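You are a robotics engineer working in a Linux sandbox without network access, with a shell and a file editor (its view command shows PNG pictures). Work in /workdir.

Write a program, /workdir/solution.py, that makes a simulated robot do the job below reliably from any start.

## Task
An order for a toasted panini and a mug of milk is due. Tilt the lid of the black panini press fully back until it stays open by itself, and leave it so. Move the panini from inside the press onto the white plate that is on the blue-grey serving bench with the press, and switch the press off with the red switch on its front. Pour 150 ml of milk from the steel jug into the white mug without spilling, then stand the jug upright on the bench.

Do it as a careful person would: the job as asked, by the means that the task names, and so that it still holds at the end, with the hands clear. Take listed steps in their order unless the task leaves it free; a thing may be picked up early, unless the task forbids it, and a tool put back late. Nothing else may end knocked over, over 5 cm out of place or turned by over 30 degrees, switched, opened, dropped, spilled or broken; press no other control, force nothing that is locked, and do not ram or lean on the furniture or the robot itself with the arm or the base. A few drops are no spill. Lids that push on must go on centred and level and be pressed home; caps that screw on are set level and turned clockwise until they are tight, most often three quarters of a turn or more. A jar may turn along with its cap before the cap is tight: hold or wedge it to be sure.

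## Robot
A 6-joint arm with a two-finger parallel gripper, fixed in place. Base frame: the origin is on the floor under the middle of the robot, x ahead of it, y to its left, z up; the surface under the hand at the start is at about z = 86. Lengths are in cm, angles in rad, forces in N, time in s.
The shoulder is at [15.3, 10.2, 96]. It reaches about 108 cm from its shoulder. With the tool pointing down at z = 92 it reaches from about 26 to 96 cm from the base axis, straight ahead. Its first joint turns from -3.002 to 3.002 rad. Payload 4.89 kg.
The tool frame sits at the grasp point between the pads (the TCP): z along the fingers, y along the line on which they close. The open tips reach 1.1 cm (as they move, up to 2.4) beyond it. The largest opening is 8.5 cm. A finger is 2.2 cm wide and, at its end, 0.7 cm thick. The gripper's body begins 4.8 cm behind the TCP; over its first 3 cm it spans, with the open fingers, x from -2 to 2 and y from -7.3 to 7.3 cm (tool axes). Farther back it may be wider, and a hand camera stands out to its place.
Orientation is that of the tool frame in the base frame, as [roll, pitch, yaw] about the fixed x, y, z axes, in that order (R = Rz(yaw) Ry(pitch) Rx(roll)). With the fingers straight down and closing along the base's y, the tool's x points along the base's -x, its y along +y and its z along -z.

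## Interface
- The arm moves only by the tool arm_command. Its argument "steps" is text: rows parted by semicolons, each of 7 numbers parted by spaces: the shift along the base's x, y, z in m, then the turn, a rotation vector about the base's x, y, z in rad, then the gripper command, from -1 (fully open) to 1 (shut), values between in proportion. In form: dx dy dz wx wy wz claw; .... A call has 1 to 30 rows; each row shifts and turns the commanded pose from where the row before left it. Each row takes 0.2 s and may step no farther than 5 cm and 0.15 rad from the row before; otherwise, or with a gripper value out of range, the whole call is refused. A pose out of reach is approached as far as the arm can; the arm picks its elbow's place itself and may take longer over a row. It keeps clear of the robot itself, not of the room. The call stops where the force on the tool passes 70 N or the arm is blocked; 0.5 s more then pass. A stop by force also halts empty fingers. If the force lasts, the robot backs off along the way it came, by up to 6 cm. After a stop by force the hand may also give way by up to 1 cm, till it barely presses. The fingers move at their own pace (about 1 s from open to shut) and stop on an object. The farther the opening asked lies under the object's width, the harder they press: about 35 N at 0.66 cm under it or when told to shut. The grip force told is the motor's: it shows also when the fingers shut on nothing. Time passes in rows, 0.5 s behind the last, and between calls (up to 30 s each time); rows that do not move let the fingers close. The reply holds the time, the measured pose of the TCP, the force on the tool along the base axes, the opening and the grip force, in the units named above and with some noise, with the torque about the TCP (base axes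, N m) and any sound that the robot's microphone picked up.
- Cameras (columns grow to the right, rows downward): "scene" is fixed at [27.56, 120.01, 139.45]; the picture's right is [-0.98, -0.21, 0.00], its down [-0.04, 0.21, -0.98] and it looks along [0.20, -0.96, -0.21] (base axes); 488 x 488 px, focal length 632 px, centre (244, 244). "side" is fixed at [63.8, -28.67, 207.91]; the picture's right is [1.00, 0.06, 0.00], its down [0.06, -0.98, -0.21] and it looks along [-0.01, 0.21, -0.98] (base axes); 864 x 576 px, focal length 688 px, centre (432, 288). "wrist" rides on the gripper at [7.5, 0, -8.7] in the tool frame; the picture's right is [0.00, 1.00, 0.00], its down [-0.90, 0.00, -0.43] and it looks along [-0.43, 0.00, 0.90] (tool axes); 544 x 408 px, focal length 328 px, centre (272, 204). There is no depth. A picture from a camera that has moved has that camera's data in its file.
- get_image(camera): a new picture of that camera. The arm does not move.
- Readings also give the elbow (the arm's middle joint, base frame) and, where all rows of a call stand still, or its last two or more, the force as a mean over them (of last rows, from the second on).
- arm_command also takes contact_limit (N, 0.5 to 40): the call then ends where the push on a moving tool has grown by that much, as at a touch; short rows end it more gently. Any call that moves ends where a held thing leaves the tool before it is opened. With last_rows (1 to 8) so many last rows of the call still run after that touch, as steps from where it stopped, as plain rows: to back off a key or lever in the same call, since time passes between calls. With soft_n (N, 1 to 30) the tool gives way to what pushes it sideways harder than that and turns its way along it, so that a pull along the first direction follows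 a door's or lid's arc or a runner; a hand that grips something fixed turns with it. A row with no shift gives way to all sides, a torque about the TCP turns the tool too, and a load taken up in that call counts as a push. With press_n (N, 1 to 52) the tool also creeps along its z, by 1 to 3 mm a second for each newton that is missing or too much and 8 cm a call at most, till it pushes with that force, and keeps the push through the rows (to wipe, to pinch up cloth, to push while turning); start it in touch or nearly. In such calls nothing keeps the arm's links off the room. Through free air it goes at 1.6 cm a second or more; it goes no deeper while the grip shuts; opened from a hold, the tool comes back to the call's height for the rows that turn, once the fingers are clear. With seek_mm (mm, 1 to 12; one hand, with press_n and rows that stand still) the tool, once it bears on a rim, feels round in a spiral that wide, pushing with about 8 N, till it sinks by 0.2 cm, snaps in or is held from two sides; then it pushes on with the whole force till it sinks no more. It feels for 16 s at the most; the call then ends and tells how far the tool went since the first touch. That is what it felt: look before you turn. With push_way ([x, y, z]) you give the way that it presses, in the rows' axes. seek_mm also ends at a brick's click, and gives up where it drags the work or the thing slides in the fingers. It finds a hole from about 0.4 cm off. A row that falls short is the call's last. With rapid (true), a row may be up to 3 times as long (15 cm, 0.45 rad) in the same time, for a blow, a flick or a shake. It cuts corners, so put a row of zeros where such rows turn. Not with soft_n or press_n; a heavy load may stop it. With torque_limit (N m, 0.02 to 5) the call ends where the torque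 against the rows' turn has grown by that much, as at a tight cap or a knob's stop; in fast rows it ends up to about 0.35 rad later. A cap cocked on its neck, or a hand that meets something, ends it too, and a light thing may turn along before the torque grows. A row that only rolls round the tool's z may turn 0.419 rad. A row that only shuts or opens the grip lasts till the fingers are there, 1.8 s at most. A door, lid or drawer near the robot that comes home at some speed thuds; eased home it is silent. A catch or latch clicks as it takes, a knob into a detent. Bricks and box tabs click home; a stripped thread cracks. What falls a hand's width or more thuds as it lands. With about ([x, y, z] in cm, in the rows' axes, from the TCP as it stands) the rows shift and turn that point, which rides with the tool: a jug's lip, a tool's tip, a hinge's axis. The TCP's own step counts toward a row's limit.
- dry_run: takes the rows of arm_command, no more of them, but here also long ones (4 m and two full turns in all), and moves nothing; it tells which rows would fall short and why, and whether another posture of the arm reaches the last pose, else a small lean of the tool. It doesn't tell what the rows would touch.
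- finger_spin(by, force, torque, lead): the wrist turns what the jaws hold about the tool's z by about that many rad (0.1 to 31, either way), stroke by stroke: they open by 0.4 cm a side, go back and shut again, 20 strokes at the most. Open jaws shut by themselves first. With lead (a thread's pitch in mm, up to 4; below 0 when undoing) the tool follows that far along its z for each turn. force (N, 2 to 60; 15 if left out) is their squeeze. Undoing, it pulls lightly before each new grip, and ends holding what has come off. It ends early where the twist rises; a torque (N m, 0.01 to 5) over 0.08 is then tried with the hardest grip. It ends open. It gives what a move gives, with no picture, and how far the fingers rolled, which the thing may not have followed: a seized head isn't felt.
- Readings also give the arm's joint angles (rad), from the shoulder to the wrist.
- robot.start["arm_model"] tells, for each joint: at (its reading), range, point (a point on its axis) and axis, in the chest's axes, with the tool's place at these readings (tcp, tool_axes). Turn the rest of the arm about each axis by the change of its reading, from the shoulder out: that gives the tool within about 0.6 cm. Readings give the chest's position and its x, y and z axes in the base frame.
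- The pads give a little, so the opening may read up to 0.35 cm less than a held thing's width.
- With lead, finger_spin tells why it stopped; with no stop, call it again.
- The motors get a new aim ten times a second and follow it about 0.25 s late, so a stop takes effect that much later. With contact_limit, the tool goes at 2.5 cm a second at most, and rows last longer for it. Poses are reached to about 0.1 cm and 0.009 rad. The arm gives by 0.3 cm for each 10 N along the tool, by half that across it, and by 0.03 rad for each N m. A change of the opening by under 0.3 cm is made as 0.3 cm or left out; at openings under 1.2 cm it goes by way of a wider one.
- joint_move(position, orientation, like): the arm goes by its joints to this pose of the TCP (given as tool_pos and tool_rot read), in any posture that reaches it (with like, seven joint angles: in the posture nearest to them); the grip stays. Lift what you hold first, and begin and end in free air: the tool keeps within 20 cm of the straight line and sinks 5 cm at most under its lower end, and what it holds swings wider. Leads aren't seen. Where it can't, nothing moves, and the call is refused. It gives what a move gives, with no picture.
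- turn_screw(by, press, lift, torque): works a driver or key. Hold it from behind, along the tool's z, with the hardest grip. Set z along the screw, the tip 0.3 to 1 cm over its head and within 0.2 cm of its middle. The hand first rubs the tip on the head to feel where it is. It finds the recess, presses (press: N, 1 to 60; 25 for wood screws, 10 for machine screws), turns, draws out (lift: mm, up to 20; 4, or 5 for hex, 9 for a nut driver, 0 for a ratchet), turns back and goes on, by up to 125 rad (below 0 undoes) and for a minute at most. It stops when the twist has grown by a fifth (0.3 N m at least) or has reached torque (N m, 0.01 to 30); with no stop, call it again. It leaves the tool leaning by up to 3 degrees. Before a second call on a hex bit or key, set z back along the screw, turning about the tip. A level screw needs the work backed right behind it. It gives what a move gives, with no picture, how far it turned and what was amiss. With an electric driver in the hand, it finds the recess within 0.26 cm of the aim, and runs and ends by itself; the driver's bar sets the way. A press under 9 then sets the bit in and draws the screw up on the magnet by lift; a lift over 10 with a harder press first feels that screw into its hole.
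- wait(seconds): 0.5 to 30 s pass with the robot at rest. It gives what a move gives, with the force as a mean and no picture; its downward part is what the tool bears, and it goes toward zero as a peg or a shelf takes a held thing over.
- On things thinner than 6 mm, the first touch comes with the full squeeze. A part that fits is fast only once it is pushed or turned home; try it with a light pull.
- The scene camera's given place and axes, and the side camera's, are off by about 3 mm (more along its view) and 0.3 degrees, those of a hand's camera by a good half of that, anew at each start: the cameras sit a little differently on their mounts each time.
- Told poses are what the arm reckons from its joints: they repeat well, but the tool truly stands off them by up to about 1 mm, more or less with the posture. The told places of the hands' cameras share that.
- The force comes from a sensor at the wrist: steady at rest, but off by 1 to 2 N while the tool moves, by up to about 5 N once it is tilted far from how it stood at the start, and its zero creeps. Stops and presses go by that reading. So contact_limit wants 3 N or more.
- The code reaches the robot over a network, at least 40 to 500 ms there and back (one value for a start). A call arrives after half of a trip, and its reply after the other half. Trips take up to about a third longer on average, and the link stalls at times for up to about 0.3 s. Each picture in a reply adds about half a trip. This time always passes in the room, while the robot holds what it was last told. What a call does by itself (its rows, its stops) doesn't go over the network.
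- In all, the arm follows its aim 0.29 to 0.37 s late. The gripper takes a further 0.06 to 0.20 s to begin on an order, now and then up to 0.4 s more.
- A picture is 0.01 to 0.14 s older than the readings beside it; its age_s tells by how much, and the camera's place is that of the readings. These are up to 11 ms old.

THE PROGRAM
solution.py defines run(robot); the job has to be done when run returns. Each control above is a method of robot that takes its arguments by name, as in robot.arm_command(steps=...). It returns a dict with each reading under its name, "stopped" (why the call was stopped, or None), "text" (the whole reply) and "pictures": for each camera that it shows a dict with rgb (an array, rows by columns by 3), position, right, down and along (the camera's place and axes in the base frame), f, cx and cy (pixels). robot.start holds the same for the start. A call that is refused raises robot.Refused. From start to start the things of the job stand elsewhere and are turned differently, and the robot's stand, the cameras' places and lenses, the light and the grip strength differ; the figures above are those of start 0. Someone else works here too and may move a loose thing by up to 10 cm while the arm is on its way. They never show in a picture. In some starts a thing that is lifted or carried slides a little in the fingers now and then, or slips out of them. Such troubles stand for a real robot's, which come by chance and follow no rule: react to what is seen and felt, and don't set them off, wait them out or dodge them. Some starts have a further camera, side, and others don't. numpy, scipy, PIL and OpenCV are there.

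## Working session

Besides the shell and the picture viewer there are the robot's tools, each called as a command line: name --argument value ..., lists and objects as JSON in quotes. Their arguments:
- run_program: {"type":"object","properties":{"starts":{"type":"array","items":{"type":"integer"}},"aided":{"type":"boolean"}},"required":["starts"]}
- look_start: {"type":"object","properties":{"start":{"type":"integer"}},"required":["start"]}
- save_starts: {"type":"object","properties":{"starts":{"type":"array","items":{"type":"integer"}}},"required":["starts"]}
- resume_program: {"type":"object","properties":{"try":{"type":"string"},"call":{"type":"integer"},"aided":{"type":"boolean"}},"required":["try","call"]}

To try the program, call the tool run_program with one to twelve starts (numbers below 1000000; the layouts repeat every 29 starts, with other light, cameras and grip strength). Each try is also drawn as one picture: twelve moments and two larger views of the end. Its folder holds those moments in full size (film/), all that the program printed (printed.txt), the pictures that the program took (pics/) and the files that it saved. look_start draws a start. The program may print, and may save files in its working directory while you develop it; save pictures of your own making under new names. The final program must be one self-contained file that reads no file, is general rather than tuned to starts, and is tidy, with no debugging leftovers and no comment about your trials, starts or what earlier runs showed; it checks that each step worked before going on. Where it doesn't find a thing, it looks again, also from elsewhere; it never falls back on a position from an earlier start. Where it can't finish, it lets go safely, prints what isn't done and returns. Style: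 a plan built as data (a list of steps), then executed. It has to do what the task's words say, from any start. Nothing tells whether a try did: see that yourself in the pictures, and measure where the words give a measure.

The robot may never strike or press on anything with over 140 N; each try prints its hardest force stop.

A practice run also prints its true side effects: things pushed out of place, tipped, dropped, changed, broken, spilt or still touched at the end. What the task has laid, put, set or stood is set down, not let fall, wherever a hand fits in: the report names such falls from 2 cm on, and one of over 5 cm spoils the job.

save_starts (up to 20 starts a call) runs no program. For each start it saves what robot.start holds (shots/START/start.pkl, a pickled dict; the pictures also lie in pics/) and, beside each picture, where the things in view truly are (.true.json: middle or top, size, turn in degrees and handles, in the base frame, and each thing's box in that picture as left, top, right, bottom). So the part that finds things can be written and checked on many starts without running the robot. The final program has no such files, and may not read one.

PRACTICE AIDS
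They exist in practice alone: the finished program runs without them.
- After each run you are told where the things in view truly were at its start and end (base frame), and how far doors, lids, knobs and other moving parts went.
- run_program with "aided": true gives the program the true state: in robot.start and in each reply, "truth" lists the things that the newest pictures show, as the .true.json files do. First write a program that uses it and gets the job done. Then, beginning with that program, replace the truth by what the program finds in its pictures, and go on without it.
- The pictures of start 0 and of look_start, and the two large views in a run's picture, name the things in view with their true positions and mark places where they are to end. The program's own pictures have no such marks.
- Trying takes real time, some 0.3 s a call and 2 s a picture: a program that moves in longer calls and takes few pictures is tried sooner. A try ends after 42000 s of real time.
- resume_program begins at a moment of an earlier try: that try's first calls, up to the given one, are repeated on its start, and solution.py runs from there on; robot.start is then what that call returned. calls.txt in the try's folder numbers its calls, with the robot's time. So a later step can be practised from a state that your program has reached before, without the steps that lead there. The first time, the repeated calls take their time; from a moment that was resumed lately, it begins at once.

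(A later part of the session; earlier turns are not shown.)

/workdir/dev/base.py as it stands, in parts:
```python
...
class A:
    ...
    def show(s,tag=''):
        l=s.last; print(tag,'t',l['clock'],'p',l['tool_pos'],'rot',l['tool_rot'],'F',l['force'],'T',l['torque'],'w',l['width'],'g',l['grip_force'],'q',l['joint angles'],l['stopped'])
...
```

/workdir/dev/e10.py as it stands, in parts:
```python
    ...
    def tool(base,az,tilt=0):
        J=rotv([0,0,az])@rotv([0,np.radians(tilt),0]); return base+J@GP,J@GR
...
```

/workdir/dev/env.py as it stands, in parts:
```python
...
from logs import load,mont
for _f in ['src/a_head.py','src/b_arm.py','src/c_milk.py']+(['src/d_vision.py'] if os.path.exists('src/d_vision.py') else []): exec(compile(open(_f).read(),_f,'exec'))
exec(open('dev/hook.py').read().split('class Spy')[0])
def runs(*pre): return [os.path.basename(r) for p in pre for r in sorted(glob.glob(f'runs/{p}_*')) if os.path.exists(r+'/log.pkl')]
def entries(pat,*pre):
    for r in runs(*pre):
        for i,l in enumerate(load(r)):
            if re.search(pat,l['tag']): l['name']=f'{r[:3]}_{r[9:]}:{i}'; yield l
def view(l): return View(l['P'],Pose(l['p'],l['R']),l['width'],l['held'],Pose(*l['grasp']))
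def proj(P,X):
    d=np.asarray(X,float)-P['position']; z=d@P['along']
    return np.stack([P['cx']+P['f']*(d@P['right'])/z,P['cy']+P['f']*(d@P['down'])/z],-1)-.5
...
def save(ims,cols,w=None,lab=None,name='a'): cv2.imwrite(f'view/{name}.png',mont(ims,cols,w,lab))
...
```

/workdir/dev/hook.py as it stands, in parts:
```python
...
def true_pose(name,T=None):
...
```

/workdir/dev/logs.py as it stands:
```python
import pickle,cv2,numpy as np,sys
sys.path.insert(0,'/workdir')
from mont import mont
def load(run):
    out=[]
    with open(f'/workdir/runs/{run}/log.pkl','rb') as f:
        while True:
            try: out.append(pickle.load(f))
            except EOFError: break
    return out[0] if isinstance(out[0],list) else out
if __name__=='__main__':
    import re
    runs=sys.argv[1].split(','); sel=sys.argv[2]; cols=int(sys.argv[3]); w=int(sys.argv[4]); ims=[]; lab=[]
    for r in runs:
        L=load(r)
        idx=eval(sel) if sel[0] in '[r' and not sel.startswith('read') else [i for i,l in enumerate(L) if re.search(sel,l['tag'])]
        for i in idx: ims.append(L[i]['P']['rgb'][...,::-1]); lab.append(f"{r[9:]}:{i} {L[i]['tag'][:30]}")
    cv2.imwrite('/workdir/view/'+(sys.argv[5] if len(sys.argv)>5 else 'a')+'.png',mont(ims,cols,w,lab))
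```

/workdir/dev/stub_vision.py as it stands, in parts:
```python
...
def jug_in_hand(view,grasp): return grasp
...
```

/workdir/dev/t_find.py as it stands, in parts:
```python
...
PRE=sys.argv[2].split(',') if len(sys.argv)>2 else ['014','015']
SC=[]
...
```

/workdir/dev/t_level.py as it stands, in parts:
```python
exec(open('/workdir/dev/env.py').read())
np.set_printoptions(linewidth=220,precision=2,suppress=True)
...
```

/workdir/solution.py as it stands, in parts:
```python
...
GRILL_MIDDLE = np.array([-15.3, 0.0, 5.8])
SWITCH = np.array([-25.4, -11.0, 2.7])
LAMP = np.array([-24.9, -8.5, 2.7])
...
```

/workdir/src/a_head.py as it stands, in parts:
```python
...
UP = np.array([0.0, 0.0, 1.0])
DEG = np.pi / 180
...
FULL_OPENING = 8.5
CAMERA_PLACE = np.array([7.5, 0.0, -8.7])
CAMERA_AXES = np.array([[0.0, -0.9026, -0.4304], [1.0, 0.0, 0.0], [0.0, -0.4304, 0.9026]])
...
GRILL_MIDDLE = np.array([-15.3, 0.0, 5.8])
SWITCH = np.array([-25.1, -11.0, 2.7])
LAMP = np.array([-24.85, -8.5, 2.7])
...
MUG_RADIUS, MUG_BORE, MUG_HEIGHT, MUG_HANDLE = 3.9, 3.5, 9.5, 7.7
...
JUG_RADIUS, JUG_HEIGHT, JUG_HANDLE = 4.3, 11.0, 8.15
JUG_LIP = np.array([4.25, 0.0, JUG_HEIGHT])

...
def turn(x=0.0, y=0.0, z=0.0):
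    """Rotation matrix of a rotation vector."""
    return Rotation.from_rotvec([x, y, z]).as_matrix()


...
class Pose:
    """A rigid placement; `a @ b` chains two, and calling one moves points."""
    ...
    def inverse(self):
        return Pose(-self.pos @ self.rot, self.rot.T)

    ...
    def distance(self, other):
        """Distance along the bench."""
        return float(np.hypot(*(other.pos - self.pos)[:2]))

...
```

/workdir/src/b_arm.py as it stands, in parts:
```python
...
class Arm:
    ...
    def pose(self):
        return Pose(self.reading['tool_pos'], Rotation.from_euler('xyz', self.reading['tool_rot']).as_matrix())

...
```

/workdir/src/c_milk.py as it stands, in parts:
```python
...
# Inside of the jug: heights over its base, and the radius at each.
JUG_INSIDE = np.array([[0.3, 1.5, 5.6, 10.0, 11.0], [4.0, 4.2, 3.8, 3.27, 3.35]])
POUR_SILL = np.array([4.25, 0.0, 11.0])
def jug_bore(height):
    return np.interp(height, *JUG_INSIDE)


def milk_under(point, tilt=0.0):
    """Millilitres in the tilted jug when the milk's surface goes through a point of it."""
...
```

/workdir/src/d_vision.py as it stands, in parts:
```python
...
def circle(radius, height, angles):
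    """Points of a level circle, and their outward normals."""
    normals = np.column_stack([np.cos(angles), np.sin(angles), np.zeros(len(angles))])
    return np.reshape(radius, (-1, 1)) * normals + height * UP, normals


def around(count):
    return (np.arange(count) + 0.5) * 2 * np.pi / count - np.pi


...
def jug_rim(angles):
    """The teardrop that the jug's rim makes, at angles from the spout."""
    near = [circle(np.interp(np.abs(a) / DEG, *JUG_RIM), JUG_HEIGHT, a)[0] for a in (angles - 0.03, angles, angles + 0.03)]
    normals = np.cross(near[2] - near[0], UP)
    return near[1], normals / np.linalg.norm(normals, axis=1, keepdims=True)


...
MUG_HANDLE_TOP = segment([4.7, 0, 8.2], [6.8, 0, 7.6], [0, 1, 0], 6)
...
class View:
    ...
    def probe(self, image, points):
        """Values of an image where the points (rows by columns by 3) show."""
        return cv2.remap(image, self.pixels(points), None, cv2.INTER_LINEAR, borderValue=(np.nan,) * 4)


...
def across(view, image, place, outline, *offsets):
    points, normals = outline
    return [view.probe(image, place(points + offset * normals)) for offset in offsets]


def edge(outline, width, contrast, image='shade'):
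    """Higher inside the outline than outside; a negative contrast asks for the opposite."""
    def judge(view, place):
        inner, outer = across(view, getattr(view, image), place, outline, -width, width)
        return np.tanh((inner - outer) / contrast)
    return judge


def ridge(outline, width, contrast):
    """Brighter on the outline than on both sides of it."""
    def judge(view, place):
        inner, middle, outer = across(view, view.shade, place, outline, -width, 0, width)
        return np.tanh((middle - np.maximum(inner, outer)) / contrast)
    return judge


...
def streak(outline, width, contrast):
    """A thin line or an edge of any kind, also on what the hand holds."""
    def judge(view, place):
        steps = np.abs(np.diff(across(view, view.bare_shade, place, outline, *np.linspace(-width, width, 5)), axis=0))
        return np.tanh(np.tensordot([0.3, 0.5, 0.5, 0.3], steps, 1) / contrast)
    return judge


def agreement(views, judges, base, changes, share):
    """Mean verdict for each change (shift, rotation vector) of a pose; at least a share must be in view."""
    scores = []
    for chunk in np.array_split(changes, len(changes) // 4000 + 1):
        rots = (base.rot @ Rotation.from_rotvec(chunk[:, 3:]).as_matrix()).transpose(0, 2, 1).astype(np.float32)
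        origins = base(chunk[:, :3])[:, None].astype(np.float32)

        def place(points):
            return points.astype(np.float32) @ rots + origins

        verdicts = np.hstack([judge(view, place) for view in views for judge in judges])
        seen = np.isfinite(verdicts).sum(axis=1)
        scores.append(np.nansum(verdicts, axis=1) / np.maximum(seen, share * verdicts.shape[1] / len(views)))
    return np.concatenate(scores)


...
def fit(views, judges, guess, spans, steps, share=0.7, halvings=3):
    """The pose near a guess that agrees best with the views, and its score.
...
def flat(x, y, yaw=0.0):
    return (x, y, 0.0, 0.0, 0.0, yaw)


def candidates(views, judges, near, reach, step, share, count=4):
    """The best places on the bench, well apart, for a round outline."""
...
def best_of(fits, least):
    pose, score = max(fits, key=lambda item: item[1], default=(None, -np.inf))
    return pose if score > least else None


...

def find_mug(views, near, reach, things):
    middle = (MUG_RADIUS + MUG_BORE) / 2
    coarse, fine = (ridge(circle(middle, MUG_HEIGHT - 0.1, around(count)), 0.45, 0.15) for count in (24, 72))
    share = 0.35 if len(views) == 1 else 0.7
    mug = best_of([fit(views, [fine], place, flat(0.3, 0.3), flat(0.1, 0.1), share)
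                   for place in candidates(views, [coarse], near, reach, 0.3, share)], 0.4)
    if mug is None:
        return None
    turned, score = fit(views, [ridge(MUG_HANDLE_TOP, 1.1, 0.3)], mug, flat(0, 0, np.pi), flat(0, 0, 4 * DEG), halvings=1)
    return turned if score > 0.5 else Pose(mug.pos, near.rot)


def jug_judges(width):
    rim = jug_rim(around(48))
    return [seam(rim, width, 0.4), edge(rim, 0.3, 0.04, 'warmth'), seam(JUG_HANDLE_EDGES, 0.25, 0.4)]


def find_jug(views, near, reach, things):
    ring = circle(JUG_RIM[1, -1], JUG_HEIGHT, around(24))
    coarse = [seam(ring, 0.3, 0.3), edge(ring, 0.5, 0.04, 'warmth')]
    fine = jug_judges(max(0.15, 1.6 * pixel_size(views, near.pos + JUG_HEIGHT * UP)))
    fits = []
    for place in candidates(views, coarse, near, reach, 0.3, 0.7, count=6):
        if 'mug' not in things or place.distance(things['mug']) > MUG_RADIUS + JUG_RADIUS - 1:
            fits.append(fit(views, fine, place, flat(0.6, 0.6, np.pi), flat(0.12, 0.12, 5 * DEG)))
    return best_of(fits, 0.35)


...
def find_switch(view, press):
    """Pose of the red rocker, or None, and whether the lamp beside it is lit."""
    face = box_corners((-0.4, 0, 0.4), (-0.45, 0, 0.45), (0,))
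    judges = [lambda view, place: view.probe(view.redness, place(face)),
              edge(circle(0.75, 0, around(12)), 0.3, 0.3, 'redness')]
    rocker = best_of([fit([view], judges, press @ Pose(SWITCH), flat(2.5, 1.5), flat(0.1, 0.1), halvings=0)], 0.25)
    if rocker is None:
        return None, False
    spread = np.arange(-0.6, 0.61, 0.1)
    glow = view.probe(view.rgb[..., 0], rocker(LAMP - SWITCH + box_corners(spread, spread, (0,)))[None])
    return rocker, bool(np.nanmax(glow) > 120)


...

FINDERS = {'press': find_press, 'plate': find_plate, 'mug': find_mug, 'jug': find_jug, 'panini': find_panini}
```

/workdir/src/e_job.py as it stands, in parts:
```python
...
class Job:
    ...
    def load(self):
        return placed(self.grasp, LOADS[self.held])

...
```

View /workdir/view/a.png

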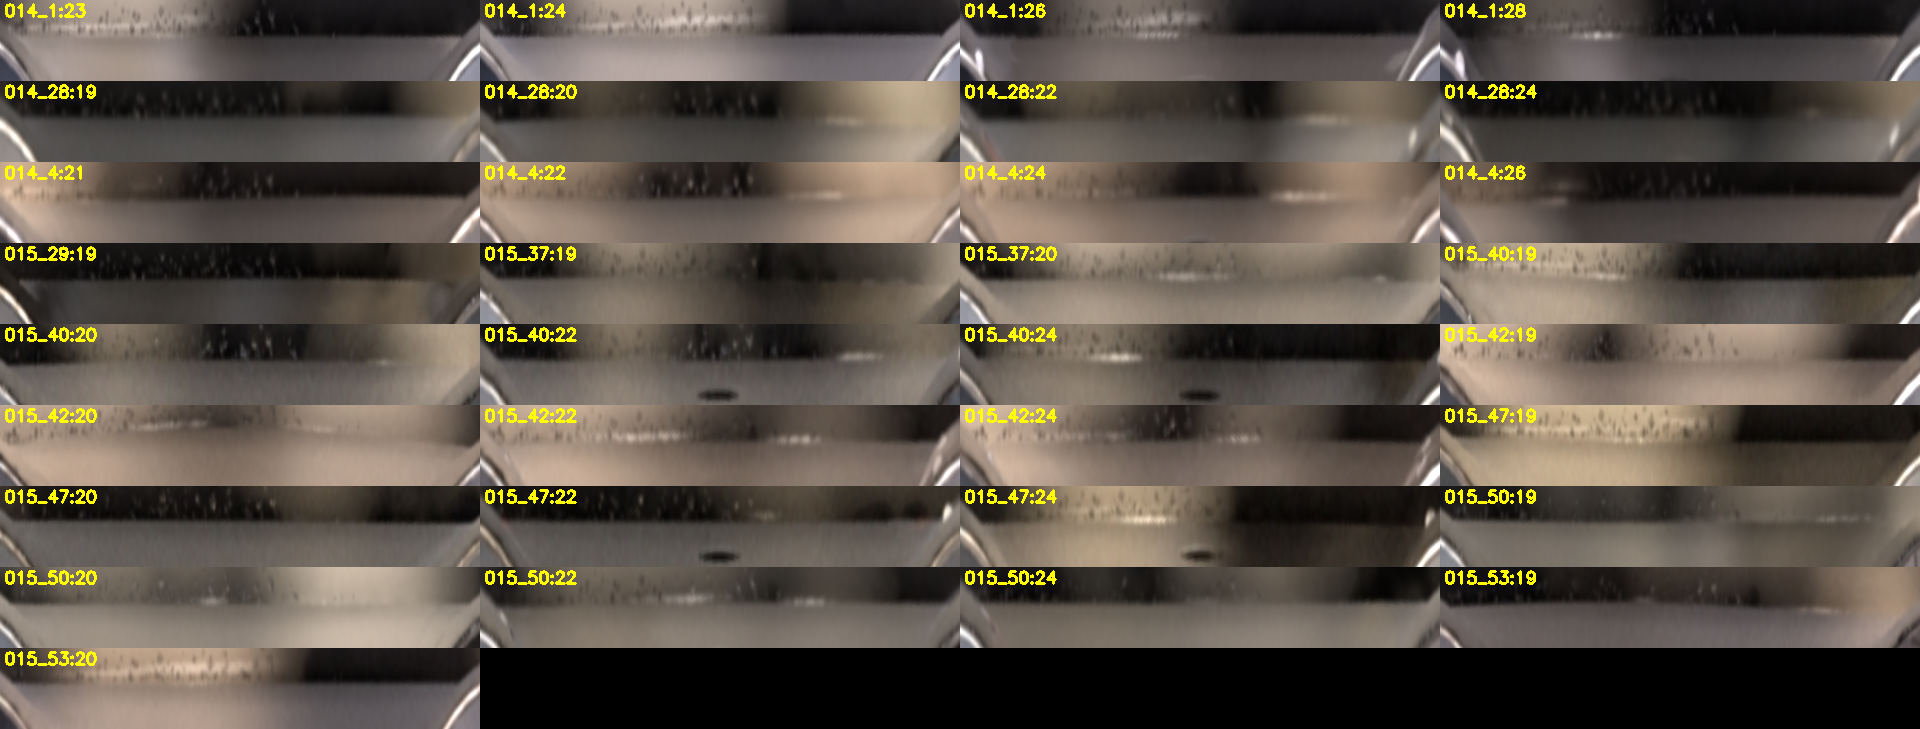

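```bash
cd /workdir && python3 - <<'E'
s=open('src/d_vision.py').read()
s=s.replace('''def agreement(''','''def shoreline(outline, width, contrast):
    """A step on the outline with a smooth wall outside it."""
    def judge(view, place):
        inner, outer, wall = across(view, view.bare_shade, place, outline, -width, width, 3 * width)
        return np.tanh(np.abs(inner - outer) / contrast) - np.tanh(np.abs(outer - wall) / contrast)
    return judge


def agreement(''')
a=s.index('def find_mug'); b=s.index('def jug_judges')
s=s[:a]+'''def mug_judges(count):
    return [ridge(circle((MUG_RADIUS + MUG_BORE) / 2, MUG_HEIGHT - 0.1, around(count)), 0.45, 0.12),
            edge(circle(MUG_RADIUS, MUG_HEIGHT - 0.2, around(count)), 0.25, 0.3)]


def find_mug(views, near, reach, things):
    share = 0.35 if len(views) == 1 else 0.7
    mug = best_of([fit(views, mug_judges(72), place, flat(0.3, 0.3), flat(0.1, 0.1), share)
                   for place in candidates(views, mug_judges(24), near, reach, 0.3, share)], 0.45)
    if mug is None:
        return None
    turned, score = fit(views, [ridge(MUG_HANDLE_TOP, 1.1, 0.3)], mug, flat(0, 0, np.pi), flat(0, 0, 4 * DEG), halvings=1)
    return turned if score > 0.5 else Pose(mug.pos, near.rot)


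'''+s[b:]
s=s.replace('''        if 'mug' not in things or place.distance(things['mug']) > MUG_RADIUS + JUG_RADIUS - 1:
''','''        colour = agreement(views, [tint(circle(2.0, JUG_HEIGHT, around(12))[0], 'warmth')], place, np.zeros((1, 6)), 0.5)
        if colour[0] < 0.22 and ('mug' not in things or place.distance(things['mug']) > MUG_RADIUS + JUG_RADIUS - 1):
''')
s=s.replace('''def edge(outline''','''def tint(points, image):
    return lambda view, place: view.probe(getattr(view, image), place(points))


def edge(outline''')
s=s.replace('''    judges = [lambda view, place: view.probe(view.redness, place(face)),
              edge(circle(0.75, 0, around(12)), 0.3, 0.3, 'redness')]''','''    judges = [tint(face, 'redness'), edge(circle(0.75, 0, around(12)), 0.3, 0.3, 'redness')]''')
s=s.replace('''FINDERS = {''','''def jug_in_hand(view, seat, swung):
    """The held jug's pose in the tool frame, near an earlier seat; None if its rim does not show."""
    pads = Pose(JUG_HELD_AT * UP)
    points, normals = jug_rim(np.linspace(-85, 85, 69) * DEG)
    rim = (points - pads.pos, normals)
    if swung:
        guess, spans, steps = Pose([0, 0, -0.8], turn(y=-12 * DEG)), (1.2, 0, 1.6, 0, 24 * DEG, 0), (0.1, 0, 0.2, 0, 2 * DEG, 0)
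    else:
        guess, spans, steps = Pose(), (0.6, 0.4, 0.9, 0, 0, 12 * DEG), (0.1, 0.1, 0.15, 0, 0, 3 * DEG)
    rough, _ = fit([view], [streak(rim, 0.14, 0.25)], view.tool @ seat @ pads @ guess, spans, steps, halvings=2)
    steps = np.array([0.03, 0.03, 0.06, 0, swung * DEG, DEG])
    found = best_of([fit([view], [streak(rim, 0.07, 0.25)], rough, 2 * steps, steps)], 0.55)
    return found and view.tool.inverse() @ found @ pads.inverse()


def milk_in_jug(view, jug):
    """Millilitres in the upright jug, from the circle in which the milk meets its wall; or None."""
    arc = np.linspace(80, 280, 101) * DEG
    levels = np.arange(JUG_INSIDE[0, 0], 9.0, 0.02)
    fits = [(level, fit([view], [shoreline(circle(jug_bore(level), level, arc), 0.05, 0.1)], jug,
                        flat(0, 0.1), flat(0, 0.05), halvings=0)[1]) for level in levels]
    level = best_of(fits, 0.1)
    return level and milk_under(level * UP)


FINDERS = {''')
open('src/d_vision.py','w').write(s)
s=open('src/a_head.py').read()
s=s.replace("SWITCH = np.array([-25.1, -11.0, 2.7])","SWITCH = np.array([-25.4, -11.0, 2.7])").replace("CAMERA_PLACE = np.array([7.5, 0.0, -8.7])","CAMERA_PLACE = np.array([7.5, 0.0, -8.72])")
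s=s.replace("JUG_LIP = np.array([4.25, 0.0, JUG_HEIGHT])","JUG_LIP = np.array([4.3, 0.0, JUG_HEIGHT])\nJUG_HELD_AT = 7.0")
open('src/a_head.py','w').write(s)
s=open('src/c_milk.py').read()
s=s.replace("[[0.3, 1.5, 5.6, 10.0, 11.0], [4.0, 4.2, 3.8, 3.27, 3.35]]","[[0.2, 1.5, 4.1, 7.0, 10.0, 11.0], [4.15, 4.16, 4.0, 3.7, 3.35, 3.4]]")
open('src/c_milk.py','w').write(s)
E
cat > dev/t_hand.py <<'E'
exec(open('/workdir/dev/t_find.py').read().split("what=")[0])
np.set_printoptions(linewidth=220,precision=2,suppress=True)
def level_of(ml):
    h=np.arange(.2,9,.05); return np.interp(ml,[milk_under(x*UP) for x in h],h)
for r in runs(*PRE):
    seat=None; print(r)
    for i,l in enumerate(load(r)):
        if l['held']!='jug': continue
        v=view(l); t0=time.time()
        if seat is None: seat=jug_in_hand(v,Pose(*l['grasp']),False); now=seat
        else: now=jug_in_hand(v,seat,True)
        sc=SC[-1]; t1=time.time()
        if now is None: print('  ',i,'NONE',sc); continue
        P=Pose([0,0,7]); d=(seat@P).inverse()@now@P
        print('  ',i,l['tag'][:12],l['width'],d.pos,Rotation.from_matrix(d.rot).as_rotvec()/DEG,sc,'true tilt',l['truth']['steel milk jug']['tilt'],'est %.1f'%(np.arccos((v.tool@now).rot[2,2])/DEG),end=' ')
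        if (v.tool@seat).rot[2,2]>.99 and np.linalg.norm(d.pos)<.3:
            m=milk_in_jug(v,v.tool@seat); print('ml %.0f h %.2f'%(m,level_of(m)),SC[-1],'t %.1f %.1f'%(t1-t0,time.time()-t1))
        else: print()
E
python3 dev/t_hand.py x; python3 dev/t_find.py survey;  python3 dev/t_find.py mug | cut -c1-250
```

```text
014_start1
   23 read_jug<g<t 7.76 [-0. -0.  0.] [0. 0. 0.] [0.95] true tilt 1 est 0.6 ml 202 h 4.00 [0.42, 0.41] t 0.2 0.1
   24 bring_jug_to 7.76 [-0.37 -0.    0.11] [0.01 6.   0.25] [0.91] true tilt 0 est 5.8 
   25 pour_milk<_p 7.76 [ 0.91 -0.02  0.07] [ -0.17 -13.     1.62] [0.91] true tilt 42 est 28.7 
   26 read_jug<g<p 7.76 [-0.6   0.01  0.11] [ 0.07 10.37  0.62] [0.93] true tilt 0 est 10.5 
   27 locate:mug<_ 7.76 [-0.79 -0.04  0.27] [ 0.15 13.62  1.24] [0.91] true tilt 0 est 13.7 
   28 stand_jug 7.76 [ 0.09 -0.    0.04] [ 0.01 -1.5   1.75] [0.96] true tilt 0 est 1.9 ml 75 h 1.58 [0.51, 0.5] t 0.2 0.1
014_start23
   21 read_jug<g<t 7.68 [-0.  0.  0.] [0. 0. 0.] [0.9] true tilt 1 est 0.6 ml 206 h 4.10 [0.35, 0.34] t 0.2 0.1
   22 bring_jug_to 7.68 [ 0.12 -0.01  0.11] [-0.01 -2.5   0.62] [0.89] true tilt 0 est 2.4 ml 211 h 4.20 [0.28, 0.27] t 0.2 0.1
   23 pour_milk<_p 7.68 [-0.51  0.01  0.13] [-0.04  8.25 -0.5 ] [0.96] true tilt 42 est 50.1 
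   24 read_jug<g<p 7.68 [ 0.11 -0.03  0.17] [-0.   -2.    0.25] [0.86] true tilt 1 est 1.6 ml 79 h 1.65 [0.44, 0.44] t 0.2 0.1
   25 locate:mug<_ 7.68 [ 0.12 -0.03  0.12] [ 0.   -2.25 -0.25] [0.87] true tilt 0 est 2.5 ml 83 h 1.75 [0.39, 0.39] t 0.2 0.1
   26 stand_jug 7.68 [-0.01  0.01 -0.02] [-0.01 -0.   -1.  ] [0.9] true tilt 0 est 0.3 ml 82 h 1.70 [0.55, 0.55] t 0.2 0.1
014_start28
   19 read_jug<g<t 7.76 [0. 0. 0.] [0. 0. 0.] [0.85] true tilt 0 est nan ml 202 h 4.00 [0.48, 0.48] t 0.2 0.1
   20 bring_jug_to 7.76 [ 0.41  0.   -0.11] [-0.09 -6.    1.62] [0.78] true tilt 0 est 6.1 
   21 pour_milk<_p 7.76 [ 0.12  0.01 -0.12] [-0.01 -1.5   0.5 ] [0.92] true tilt 42 est 40.4 
   22 read_jug<g<p 7.76 [ 0.83 -0.01 -0.18] [ -0.2  -11.5    1.99] [0.74] true tilt 0 est 11.6 
   23 locate:mug<_ 7.76 [-0.27 -0.01  0.01] [0.1  4.37 2.5 ] [0.75] true tilt 0 est 4.5 ml 64 h 1.40 [0.4, 0.39] t 0.2 0.1
   24 stand_jug 7.76 [ 0.57  0.02 -0.03] [ 0.02 -8.5  -0.25] [0.89] true tilt 0 est 8.8 
014_start4
   21 read_jug<g<t 7.76 [ 0. -0. -0.] [0. 0. 0.] [0.97] true tilt 0 est 0.1 ml 200 h 3.98 [0.48, 0.48] t 0.2 0.1
   22 bring_jug_to 7.76 [-0.43 -0.    0.09] [-0.01  7.75 -0.12] [0.82] true tilt 0 est 7.9 
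   23 pour_milk<_p 7.76 [ 0.02 -0.02 -0.23] [-0.   -0.   -0.37] [0.92] true tilt 42 est 41.8 
   24 read_jug<g<p 7.76 [-0.41 -0.02 -0.06] [0.05 7.37 0.62] [0.86] true tilt 0 est 7.5 
   25 locate:mug<_ 7.76 [-0.48  0.   -0.04] [-0.06  8.25 -0.62] [0.85] true tilt 1 est 7.9 
   26 stand_jug 7.76 [-0.57 -0.02  0.08] [0.15 9.5  1.75] [0.96] true tilt 0 est 9.9 
015_start29
   19 read_jug<g<t 7.76 [-0. -0.  0.] [0. 0. 0.] [0.93] true tilt 0 est 0.1 ml 200 h 3.98 [0.76, 0.75] t 0.2 0.1
   20 bring_jug_to 7.67 [-0.15  0.01 -0.43] [0.09 5.12 1.25] [0.94] true tilt 0 est 4.8 
   21 pour_milk<_p 7.67 [ 0.36  0.01 -0.66] [  0.17 -25.75  -0.74] [0.94] true tilt 19 est 16.1 
   22 read_jug<g<p 7.64 [ 0.75  0.01 -0.9 ] [ -0.   -26.62   0.  ] [0.93] true tilt 20 est 26.6 
   23 locate:mug<_ 7.64 [ 0.34  0.   -0.83] [  0.09 -20.37  -0.49] [0.95] true tilt 19 est 20.4 
   24 stand_jug 7.64 [ 0.06 -0.01 -0.87] [  0.17 -16.25  -1.24] [0.95] true tilt 18 est 16.4 
015_start37
   19 read_jug<g<t 7.77 [0. 0. 0.] [0. 0. 0.] [0.81] true tilt 0 est 0.1 ml 195 h 3.88 [0.35, 0.34] t 0.2 0.1
   20 bring_jug_to 7.77 [ 0.03 -0.   -0.07] [-0.01 -0.5   1.25] [0.86] true tilt 0 est 0.5 ml 227 h 4.53 [0.21, 0.21] t 0.2 0.1
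   21 pour_milk<_p 7.73 [ 0.3  -0.   -0.22] [ -0.17 -21.     0.86] [0.84] true tilt 25 est 20.8 
   22 read_jug<g<p 7.73 [ 0.64 -0.01 -0.27] [ -0.06 -27.     0.24] [0.79] true tilt 19 est 26.9 
   23 locate:mug<_ 7.73 [ 0.52 -0.01 -0.25] [  0.03 -25.5   -0.12] [0.83] true tilt 19 est 25.5 
   24 stand_jug 7.73 [ 0.6   0.   -0.25] [ -0.06 -26.87   0.24] [0.77] true tilt 19 est 27.2 
015_start40
   19 read_jug<g<t 7.76 [ 0. -0.  0.] [0. 0. 0.] [0.95] true tilt 0 est 0.1 ml 196 h 3.90 [0.46, 0.46] t 0.2 0.1
   20 bring_jug_to 7.76 [ 0.01 -0.03 -0.04] [ 0.   -0.    2.38] [0.88] true tilt 0 est 0.1 ml 195 h 3.88 [0.43, 0.43] t 0.2 0.1
   21 pour_milk<_p 7.76 [-0.38 -0.01 -0.02] [0.01 6.25 0.12] [0.98] true tilt 42 est 48.0 
   22 read_jug<g<p 7.76 [-0.69 -0.03  0.11] [ 0.11 12.37  0.87] [0.84] true tilt 0 est 12.1 
   23 locate:mug<_ 7.76 [-0.65 -0.03  0.08] [ 0.11 11.62  1.  ] [0.85] true tilt 0 est 11.4 
   24 stand_jug 7.76 [-0.46 -0.03  0.03] [0.1  7.87 1.37] [0.94] true tilt 0 est 8.3 
015_start42
   19 read_jug<g<t 7.77 [-0. -0.  0.] [0. 0. 0.] [0.85] true tilt 0 est 0.1 ml 195 h 3.88 [0.25, 0.24] t 0.2 0.1
   20 bring_jug_to 7.77 [-0.6   0.01  0.14] [ 0.01 10.87  0.12] [0.88] true tilt 0 est 11.0 
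   21 pour_milk<_p 7.77 [ 0.18  0.02 -0.05] [ 0.01 -2.5  -0.75] [0.98] true tilt 42 est 39.4 
   22 read_jug<g<p 7.77 [-0.07 -0.   -0.01] [0.02 1.87 0.87] [0.88] true tilt 0 est 2.2 ml 44 h 1.00 [0.43, 0.42] t 0.2 0.1
   23 locate:mug<_ 7.77 [-0.21 -0.    0.08] [0.02 4.   0.37] [0.88] true tilt 0 est 3.9 ml 48 h 1.10 [0.41, 0.4] t 0.2 0.1
   24 stand_jug 7.77 [-0.39  0.01  0.04] [-0.01  6.87 -0.12] [0.86] true tilt 0 est 6.8 
015_start47
   19 read_jug<g<t 7.77 [-0.  0.  0.] [0. 0. 0.] [0.91] true tilt 0 est 0.0 ml 210 h 4.18 [0.39, 0.38] t 0.2 0.1
   20 bring_jug_to 7.77 [0.45 0.03 0.08] [ 0.05 -6.5  -1.  ] [0.9] true tilt 0 est 6.3 
   21 pour_milk<_p 7.77 [0.16 0.03 0.06] [-0.   -2.75  0.25] [0.95] true tilt 42 est 38.8 
   22 read_jug<g<p 7.77 [-0.64  0.01  0.2 ] [-0.02  9.75 -0.25] [0.89] true tilt 0 est 9.8 
   23 locate:mug<_ 7.77 [-0.56  0.05  0.19] [-0.06  8.5  -0.75] [0.89] true tilt 0 est 8.5 
   24 stand_jug 7.77 [-0.33  0.01  0.09] [-0.01  4.25 -0.25] [0.94] true tilt 0 est 4.1 
015_start48
   19 read_jug<g<t 7.74 [ 0. -0.  0.] [0. 0. 0.] [0.94] true tilt 0 est 0.2 ml 222 h 4.40 [0.61, 0.61] t 0.2 0.1
   20 bring_jug_to 7.74 [-0.1  -0.02  0.  ] [0.   2.   0.25] [0.9] true tilt 0 est 2.1 ml 214 h 4.25 [0.35, 0.34] t 0.2 0.1
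   21 pour_milk<_p 7.74 [-0.27 -0.01  0.08] [-0.02  4.   -0.5 ] [0.96] true tilt 42 est 45.6 
   22 read_jug<g<p 7.74 [ 0.87 -0.02 -0.19] [  0.03 -11.75  -0.25] [0.89] true tilt 1 est 11.5 
   23 locate:mug<_ 7.74 [ 0.04  0.01 -0.06] [ 0.01 -0.5  -1.62] [0.89] true tilt 0 est 0.5 ml 117 h 2.35 [0.45, 0.45] t 0.2 0.1
   24 stand_jug 7.74 [-0.78  0.01  0.2 ] [-0.01 12.87 -0.12] [0.92] true tilt 0 est 12.5 
015_start50
   19 read_jug<g<t 7.76 [-0.  0.  0.] [0. 0. 0.] [0.84] true tilt 0 est 0.4 ml 221 h 4.38 [0.46, 0.45] t 0.2 0.1
   20 bring_jug_to 7.76 [-0.63 -0.01  0.09] [-0.07 10.75 -0.87] [0.9] true tilt 0 est 11.0 
   21 pour_milk<_p 7.76 [-0.26 -0.04  0.05] [0.01 3.5  0.25] [0.97] true tilt 42 est 45.4 
   22 read_jug<g<p 7.76 [-0.33 -0.02  0.05] [-0.   5.5  0. ] [0.9] true tilt 0 est 5.1 
   23 locate:mug<_ 7.76 [-0.54 -0.01  0.05] [0.02 9.25 0.25] [0.9] true tilt 0 est 9.4 
   24 stand_jug 7.76 [ 0.65  0.02 -0.04] [  0.09 -10.    -1.  ] [0.85] true tilt 0 est 10.1 
015_start53
   19 read_jug<g<t 7.75 [ 0. -0.  0.] [0. 0. 0.] [0.88] true tilt 0 est 0.4 ml 198 h 3.93 [0.42, 0.42] t 0.2 0.1
   20 bring_jug_to 7.75 [-0.22 -0.03 -0.04] [0.03 3.5  0.75] [0.91] true tilt 0 est 3.8 ml 191 h 3.80 [0.34, 0.34] t 0.2 0.1
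   21 pour_milk<_p 7.75 [-0.68  0.    0.27] [ 0.05 11.25  0.5 ] [0.86] true tilt 41 est 53.0 
   22 read_jug<g<p 7.71 [ 0.04 -0.   -0.23] [-0.06 -9.5   0.87] [0.92] true tilt 9 est 9.3 ml 32 h 0.80 [0.14, 0.14] t 0.2 0.1
   23 locate:mug<_ 7.71 [ 1.07 -0.01 -0.16] [  0.41 -22.    -2.1 ] [0.91] true tilt 9 est 21.9 
   24 stand_jug 7.64 [ 1.1  -0.01 -0.75] [  0.02 -19.5   -0.12] [0.84] true tilt 8 est 19.6 
1 | plate  0.05  0.05    0 [0.91, 0.32] | mug  0.11  0.09   -1 [0.9, 0.23] | jug -0.02 -0.06    1 [0.63, 0.35] | press  0.11  0.22  0.8 [0.76] 3.3
23 | plate  0.10  0.48    0 [0.86, 0.28] | mug  0.04  0.30    1 [0.8, 0.24] | jug -0.06  0.47    1 [0.62, 0.3] | press  0.03  0.70  1.1 [0.78] 3.2
28 | plate -0.05 -0.15    0 [0.81, 0.29] | mug -0.07 -0.29    3 [0.8, 0.21] | jug  0.01 -0.13    0 [0.59, 0.27] | press  0.03 -0.20 -0.2 [0.8] 3.2
4 | plate -0.12 -0.15    0 [0.84, 0.24] | mug -0.05 -0.31   -2 [0.57, 0.4] | jug -0.22 -0.10    2 [0.61, 0.28] | press -1.97 -0.10 -1.2 [0.47] 3.2
29 | plate  0.12 -0.03    0 [0.89, 0.16] | mug  0.10  0.02    0 [0.66, 0.23] | jug  0.11 -0.23    2 [0.58, 0.3] | press -0.20 -0.36 -0.6 [0.81] 3.6
37 | plate  0.08  0.30    0 [0.85, 0.22] | mug  0.24  0.13    1 [0.88, 0.41] | jug  0.18  0.42    0 [0.64, 0.38] | press -0.07  0.41  1.2 [0.76] 3.2
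40 | plate -0.18  0.07    0 [0.88, 0.14] | mug -0.06  0.01    0 [0.72, 0.26] | jug -0.07  0.27    1 [0.64, 0.33] | press -0.11  0.25  0.7 [0.74] 3.2
42 | plate  0.12 -0.05    0 [0.87, 0.19] | mug  0.18 -0.30    0 [0.51, 0.31] | jug  0.11 -0.06    2 [0.62, 0.37] | press -0.04 -0.07  0.3 [0.75] 3.6
47 | plate  0.02  0.18    0 [0.88, 0.17] | mug  0.12  0.16   -2 [0.83, 0.32] | jug  0.00  0.18    3 [0.67, 0.38] | press -0.05 -0.15  0.1 [0.81] 3.5
48 | plate  0.17  0.05    0 [0.88, 0.19] | mug  0.30  0.01   -2 [0.67, 0.26] | jug  0.29  0.02   -2 [0.56, 0.36] | press  0.20 -0.09  0.1 [0.82] 3.5
50 | plate -0.15 -0.07    0 [0.8, 0.15] | mug NONE [0.38, 0.24] | jug -0.09  0.14   -1 [0.65, 0.38] | press NONE [0.3] 3.9
53 | plate  0.15  0.00    0 [0.9, 0.15] | mug  0.11 -0.08    2 [0.73, 0.2] | jug  0.36 -0.19    3 [0.42, 0.3] | press -0.09 -0.58 -0.8 [0.81] 3.5

014_1 | 20  0.08  0.03   -3 [0.89, 0.2] | 24 -0.10 -0.07   14 [0.98, 0.11] | 25 -0.09 -0.08    1 [0.73, 0.02] | 26 -0.06 -0.05  -17 [0.94, 0.06] | 27  0.01 -0.05    1 [0.87, 0.42]
014_23 | 18  0.01  0.24    3 [0.87, 0.13] | 22 -0.35  0.11  -16 [0.97, 0.1] | 23 -0.29  0.06    5 [0.82, -0.01] | 24 -0.30  0.04   17 [0.82, 0.03] | 25 -0.37  0.00    5 [0.78, 0.26]
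014_28 | 16  0.01 -0.20    3 [0.88, 0.14] | 20  0.02  0.04   -7 [0.98, 0.08] | 21  0.04  0.05   15 [0.84, 0.06] | 22  0.03 -0.03   -6 [0.79, 0.05] | 23  0.04 -0.05   -4 [0.75, 0.21]
014_4 | 18 -0.03 -0.31    2 [0.81, 0.2] | 22  0.24 -0.02   10 [0.95, 0.16] | 23  0.19 -0.08  -15 [0.89, 0.08] | 24  0.22 -0.05   -2 [0.89, 0.09] | 25  0.18 -0.10  -15 [0.67, 0.27]
015_29 | 16 -0.02 -0.07   -2 [0.95, 0.22] | 20  0.11 -0.06   -2 [0.98, 0.11] | 21  0.20 -0.05   -2 [0.85, 0.05] | 22  0.21  0.04   15 [0.98, 0.14] | 23  0.18  0.04    2 [0.96, 0.19]
015_37 | 16  0.06 -0.03   -1 [0.9, 0.12] | 20  0.04  0.02    9 [0.99, 0.08] | 21  0.08  0.01   10 [0.95, 0.09] | 22  0.00  0.06    7 [0.99, 0.08] | 23 -0.16 -0.02    8 [0.9, 0.27]
015_40 | 16 -0.04 -0.07    2 [0.77, 0.41] | 20 -0.13 -0.22   16 [0.98, 0.09] | 21 -0.22 -0.26   13 [0.81, 0.01] | 22 -0.21 -0.31   -9 [0.76, 0.09] | 23 -0.28 -0.25   -8 [0.75, 0.24]
015_42 | 16  0.15 -0.17   -2 [0.94, 0.24] | 20  0.02  0.17    4 [0.98, 0.08] | 21  0.09  0.16  -17 [0.92, 0.15] | 22  0.04  0.11   15 [0.93, 0.06] | 23  0.12  0.14    0 [0.93, 0.22]
015_47 | 16  0.10  0.10   -2 [0.88, 0.24] | 20  0.25 -0.04    0 [0.94, 0.22] | 21 NONE [0.38, 0.14] | 22  0.24 -0.01    0 [0.93, 0.1] | 23  0.14  0.06   -2 [0.86, 0.17]
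015_48 | 16  0.27 -0.07    0 [0.89, 0.19] | 20 -0.20 -0.09    2 [0.99, 0.06] | 21 -0.15 -0.03  -12 [0.81, 0.01] | 22 -0.19 -0.08  -16 [0.95, 0.07] | 23 -0.17 -0.04   11 [0.94, 0.13]
015_50 | 16  0.07 -0.04   -2 [0.75, 0.28] | 20  0.11  0.01   -6 [0.92, 0.21] | 21  0.14  0.02   -4 [0.52, 0.02] | 22  0.17 -0.04   -4 [0.73, 0.14] | 23  0.16 -0.13   -2 [0.64, 0.27]
015_53 | 16  0.08 -0.19   -2 [0.94, 0.11] | 20 -0.22  0.04   -5 [0.98, 0.05] | 21 -0.26 -0.07  -11 [0.76, 0.1] | 22 -0.17 -0.03    6 [0.93, 0.08] | 23 -0.18 -0.01    0 [0.9, 0.14]/workdir/dev/t_hand.py:15: RuntimeWarning: invalid value encountered in arccos
  print('  ',i,l['tag'][:12],l['width'],d.pos,Rotation.from_matrix(d.rot).as_rotvec()/DEG,sc,'true tilt',l['truth']['steel milk jug']['tilt'],'est %.1f'%(np.arccos((v.tool@now).rot[2,2])/DEG),end=' ')
```

```bash
cd /workdir && python3 - <<'E'
exec(open('dev/env.py').read())
ims=[];lab=[]
for l in entries('^_extra','015'):
    if l['name'][4:6] not in ('42','47','50','48'): continue
    t=true_pose('mug',l['truth']); u,v=proj(l['P'],t([0,0,8])).astype(int)
    im=l['P']['rgb'][v-95:v+95,u-95:u+95,::-1]
    ims.append(cv2.resize(im,None,fx=2.2,fy=2.2,interpolation=cv2.INTER_CUBIC)); lab.append(l['name'])
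save(ims,4,None,lab)
E
```

```text
(no output)
```

View /workdir/view/a.png

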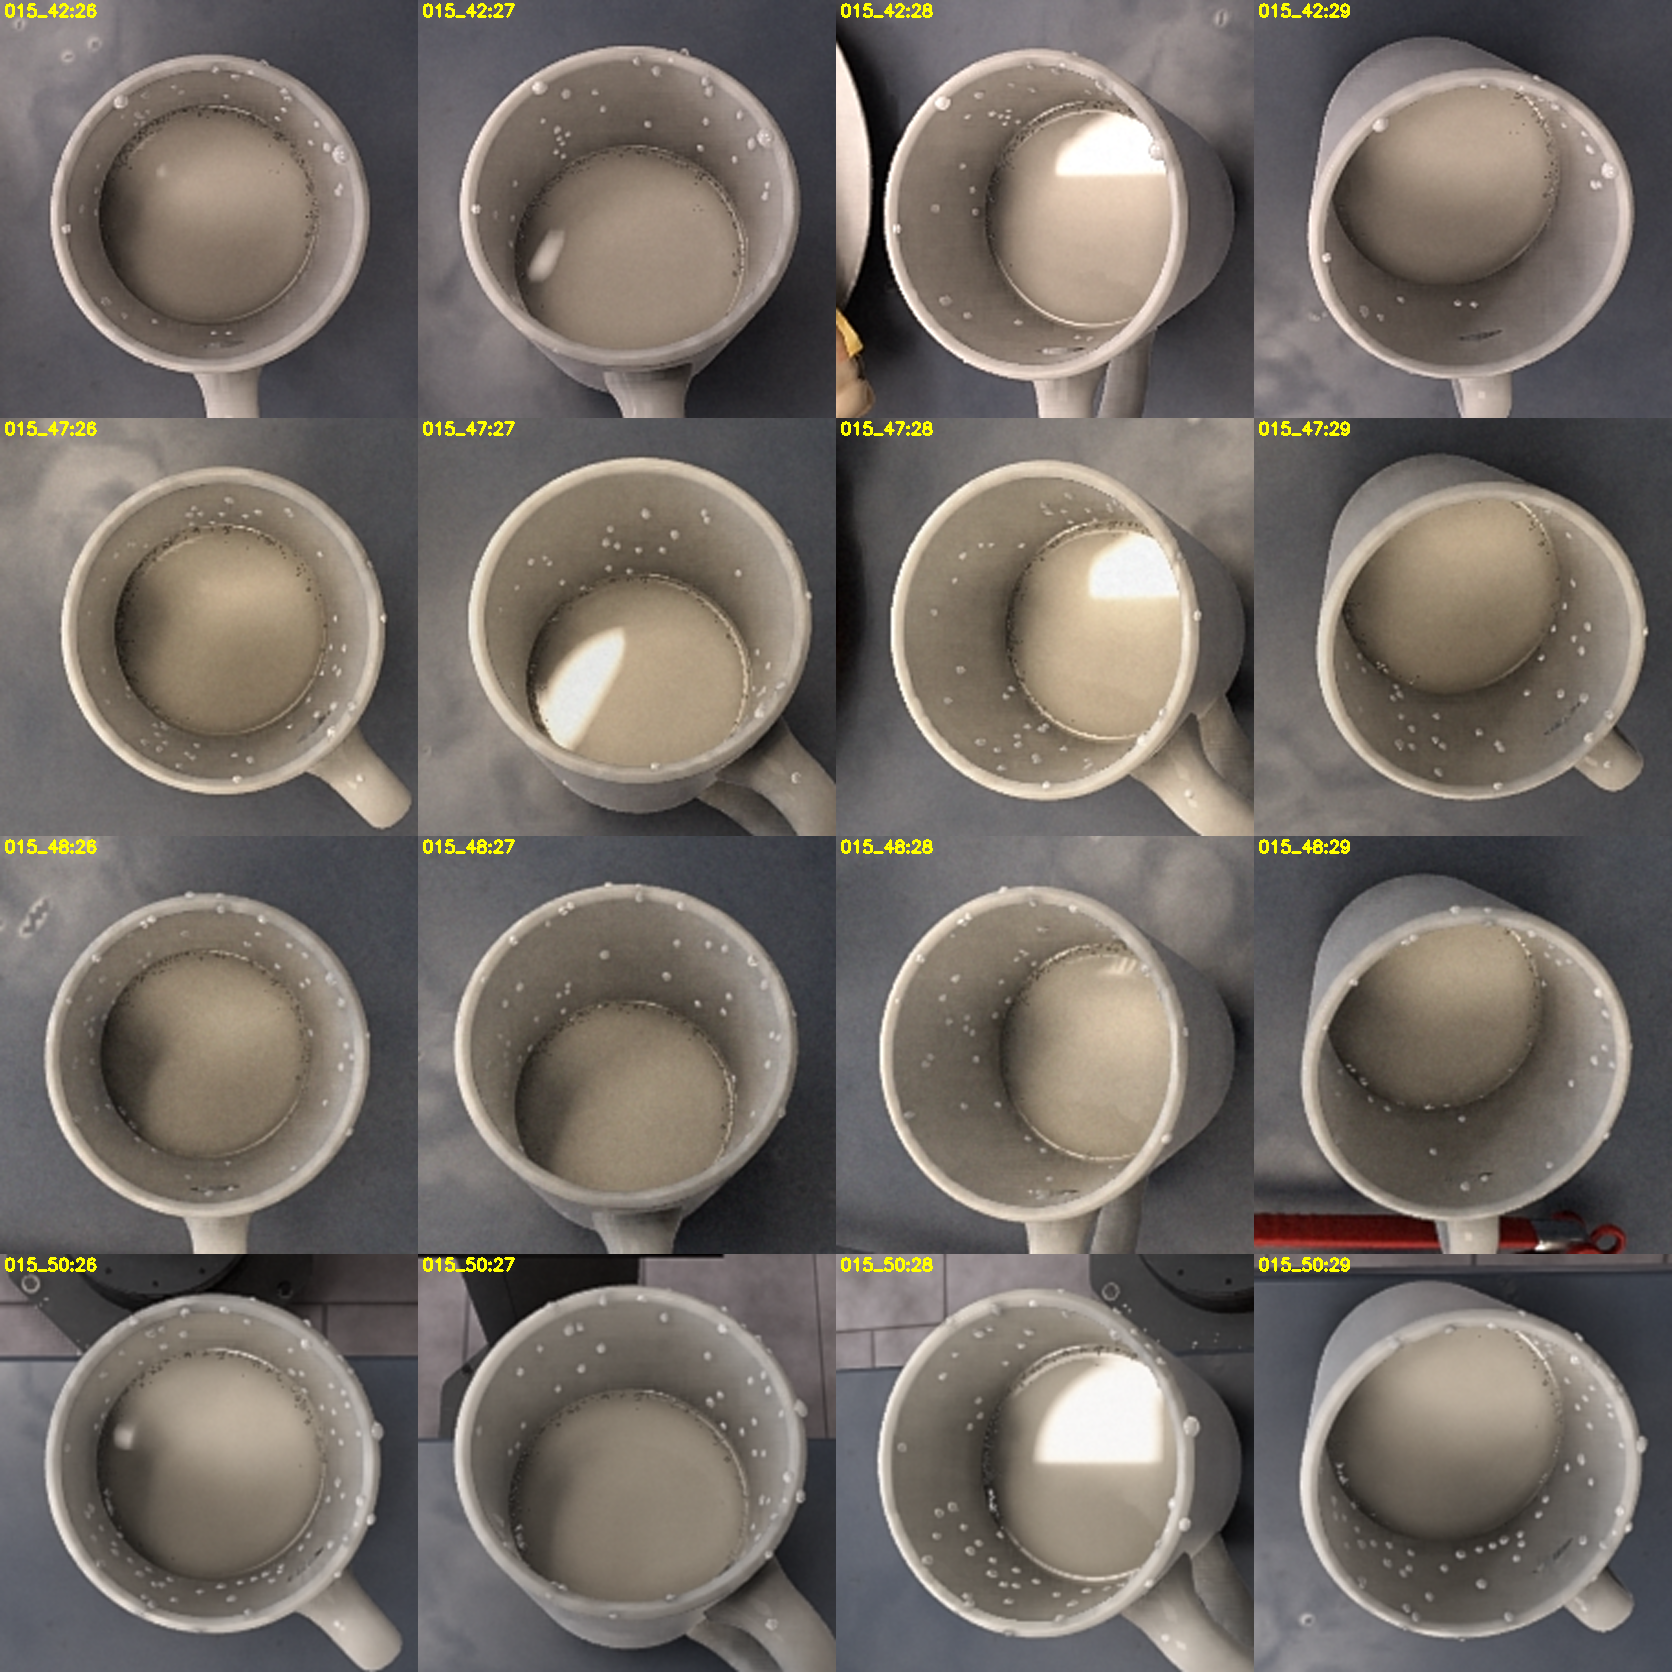

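```bash
cd /workdir && cat > dev/t_wall.py <<'E'
exec(open('/workdir/dev/env.py').read())
np.set_printoptions(linewidth=220,precision=2,suppress=True)
def wall(v,pose,bore,top,levels,img):
    ang=around(180)
    pts=np.array([circle(bore(h),h,ang)[0] for h in levels])
    cam=pose.inverse()(v.camera.pos)
    at=pts+(cam-pts)*((top-pts[...,2])/(cam[2]-pts[...,2]))[...,None]
    vis=np.hypot(at[...,0],at[...,1])<bore(top)-.35
    s=v.probe(img,pose(pts)); s[~vis]=np.nan
    return s
def mug_fit(v,t):
    o=circle(MUG_RADIUS,MUG_HEIGHT-.2,around(90)); m=circle(3.7,MUG_HEIGHT-.1,around(90))
    p,s=fit([v],[edge(o,.12,.3),ridge(m,.35,.12)],t,(.5,.5,.6,0,0,0),(.1,.1,.2,0,0,0),halvings=4)
    return p
if __name__=='__main__':
  levels=np.arange(0,9.4,.04); ims=[];lab=[]
  for l in entries('^_extra|^locate:mug<pour','015'):
    if l['name'][4:6] not in ('42','47','48','37'): continue
    v=view(l); t=true_pose('mug',l['truth']); t=Pose(t.pos); p=mug_fit(v,t); print(l['name'],p.pos-t.pos)
    s=wall(v,p,lambda h:3.5,9.5,levels,v.rgb)
    ims.append(cv2.resize(np.nan_to_num(s[::-1,:,::-1]*1.3).clip(0,255).astype(np.uint8),None,fx=2,fy=1.3)); lab.append(l['name'])
  save(ims,5,None,lab)
E
python3 dev/t_wall.py
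```

```text
015_37:16 [0.09 0.03 0.33]
015_37:27 [0.02 0.01 0.3 ]
015_37:28 [0.05 0.03 0.24]
015_37:29 [ 0.02 -0.03  0.21]
015_37:30 [-0.03  0.02  0.36]
015_42:16 [ 0.15 -0.09  0.09]
015_42:26 [ 0.16 -0.12  0.01]
015_42:27 [ 0.07 -0.14 -0.05]
015_42:28 [ 0.12 -0.13  0.09]
015_42:29 [ 0.18 -0.11  0.08]
015_47:16 [0.11 0.15 0.31]
015_47:26 [0.07 0.15 0.29]
015_47:27 [0.1  0.06 0.26]
015_47:28 [0.06 0.18 0.28]
015_47:29 [-0.01  0.09  0.4 ]
015_48:16 [ 0.27 -0.03  0.36]
015_48:26 [0.27 0.01 0.3 ]
015_48:27 [ 0.29 -0.01  0.16]
015_48:28 [0.21 0.06 0.25]
015_48:29 [ 0.17 -0.03  0.41]
```

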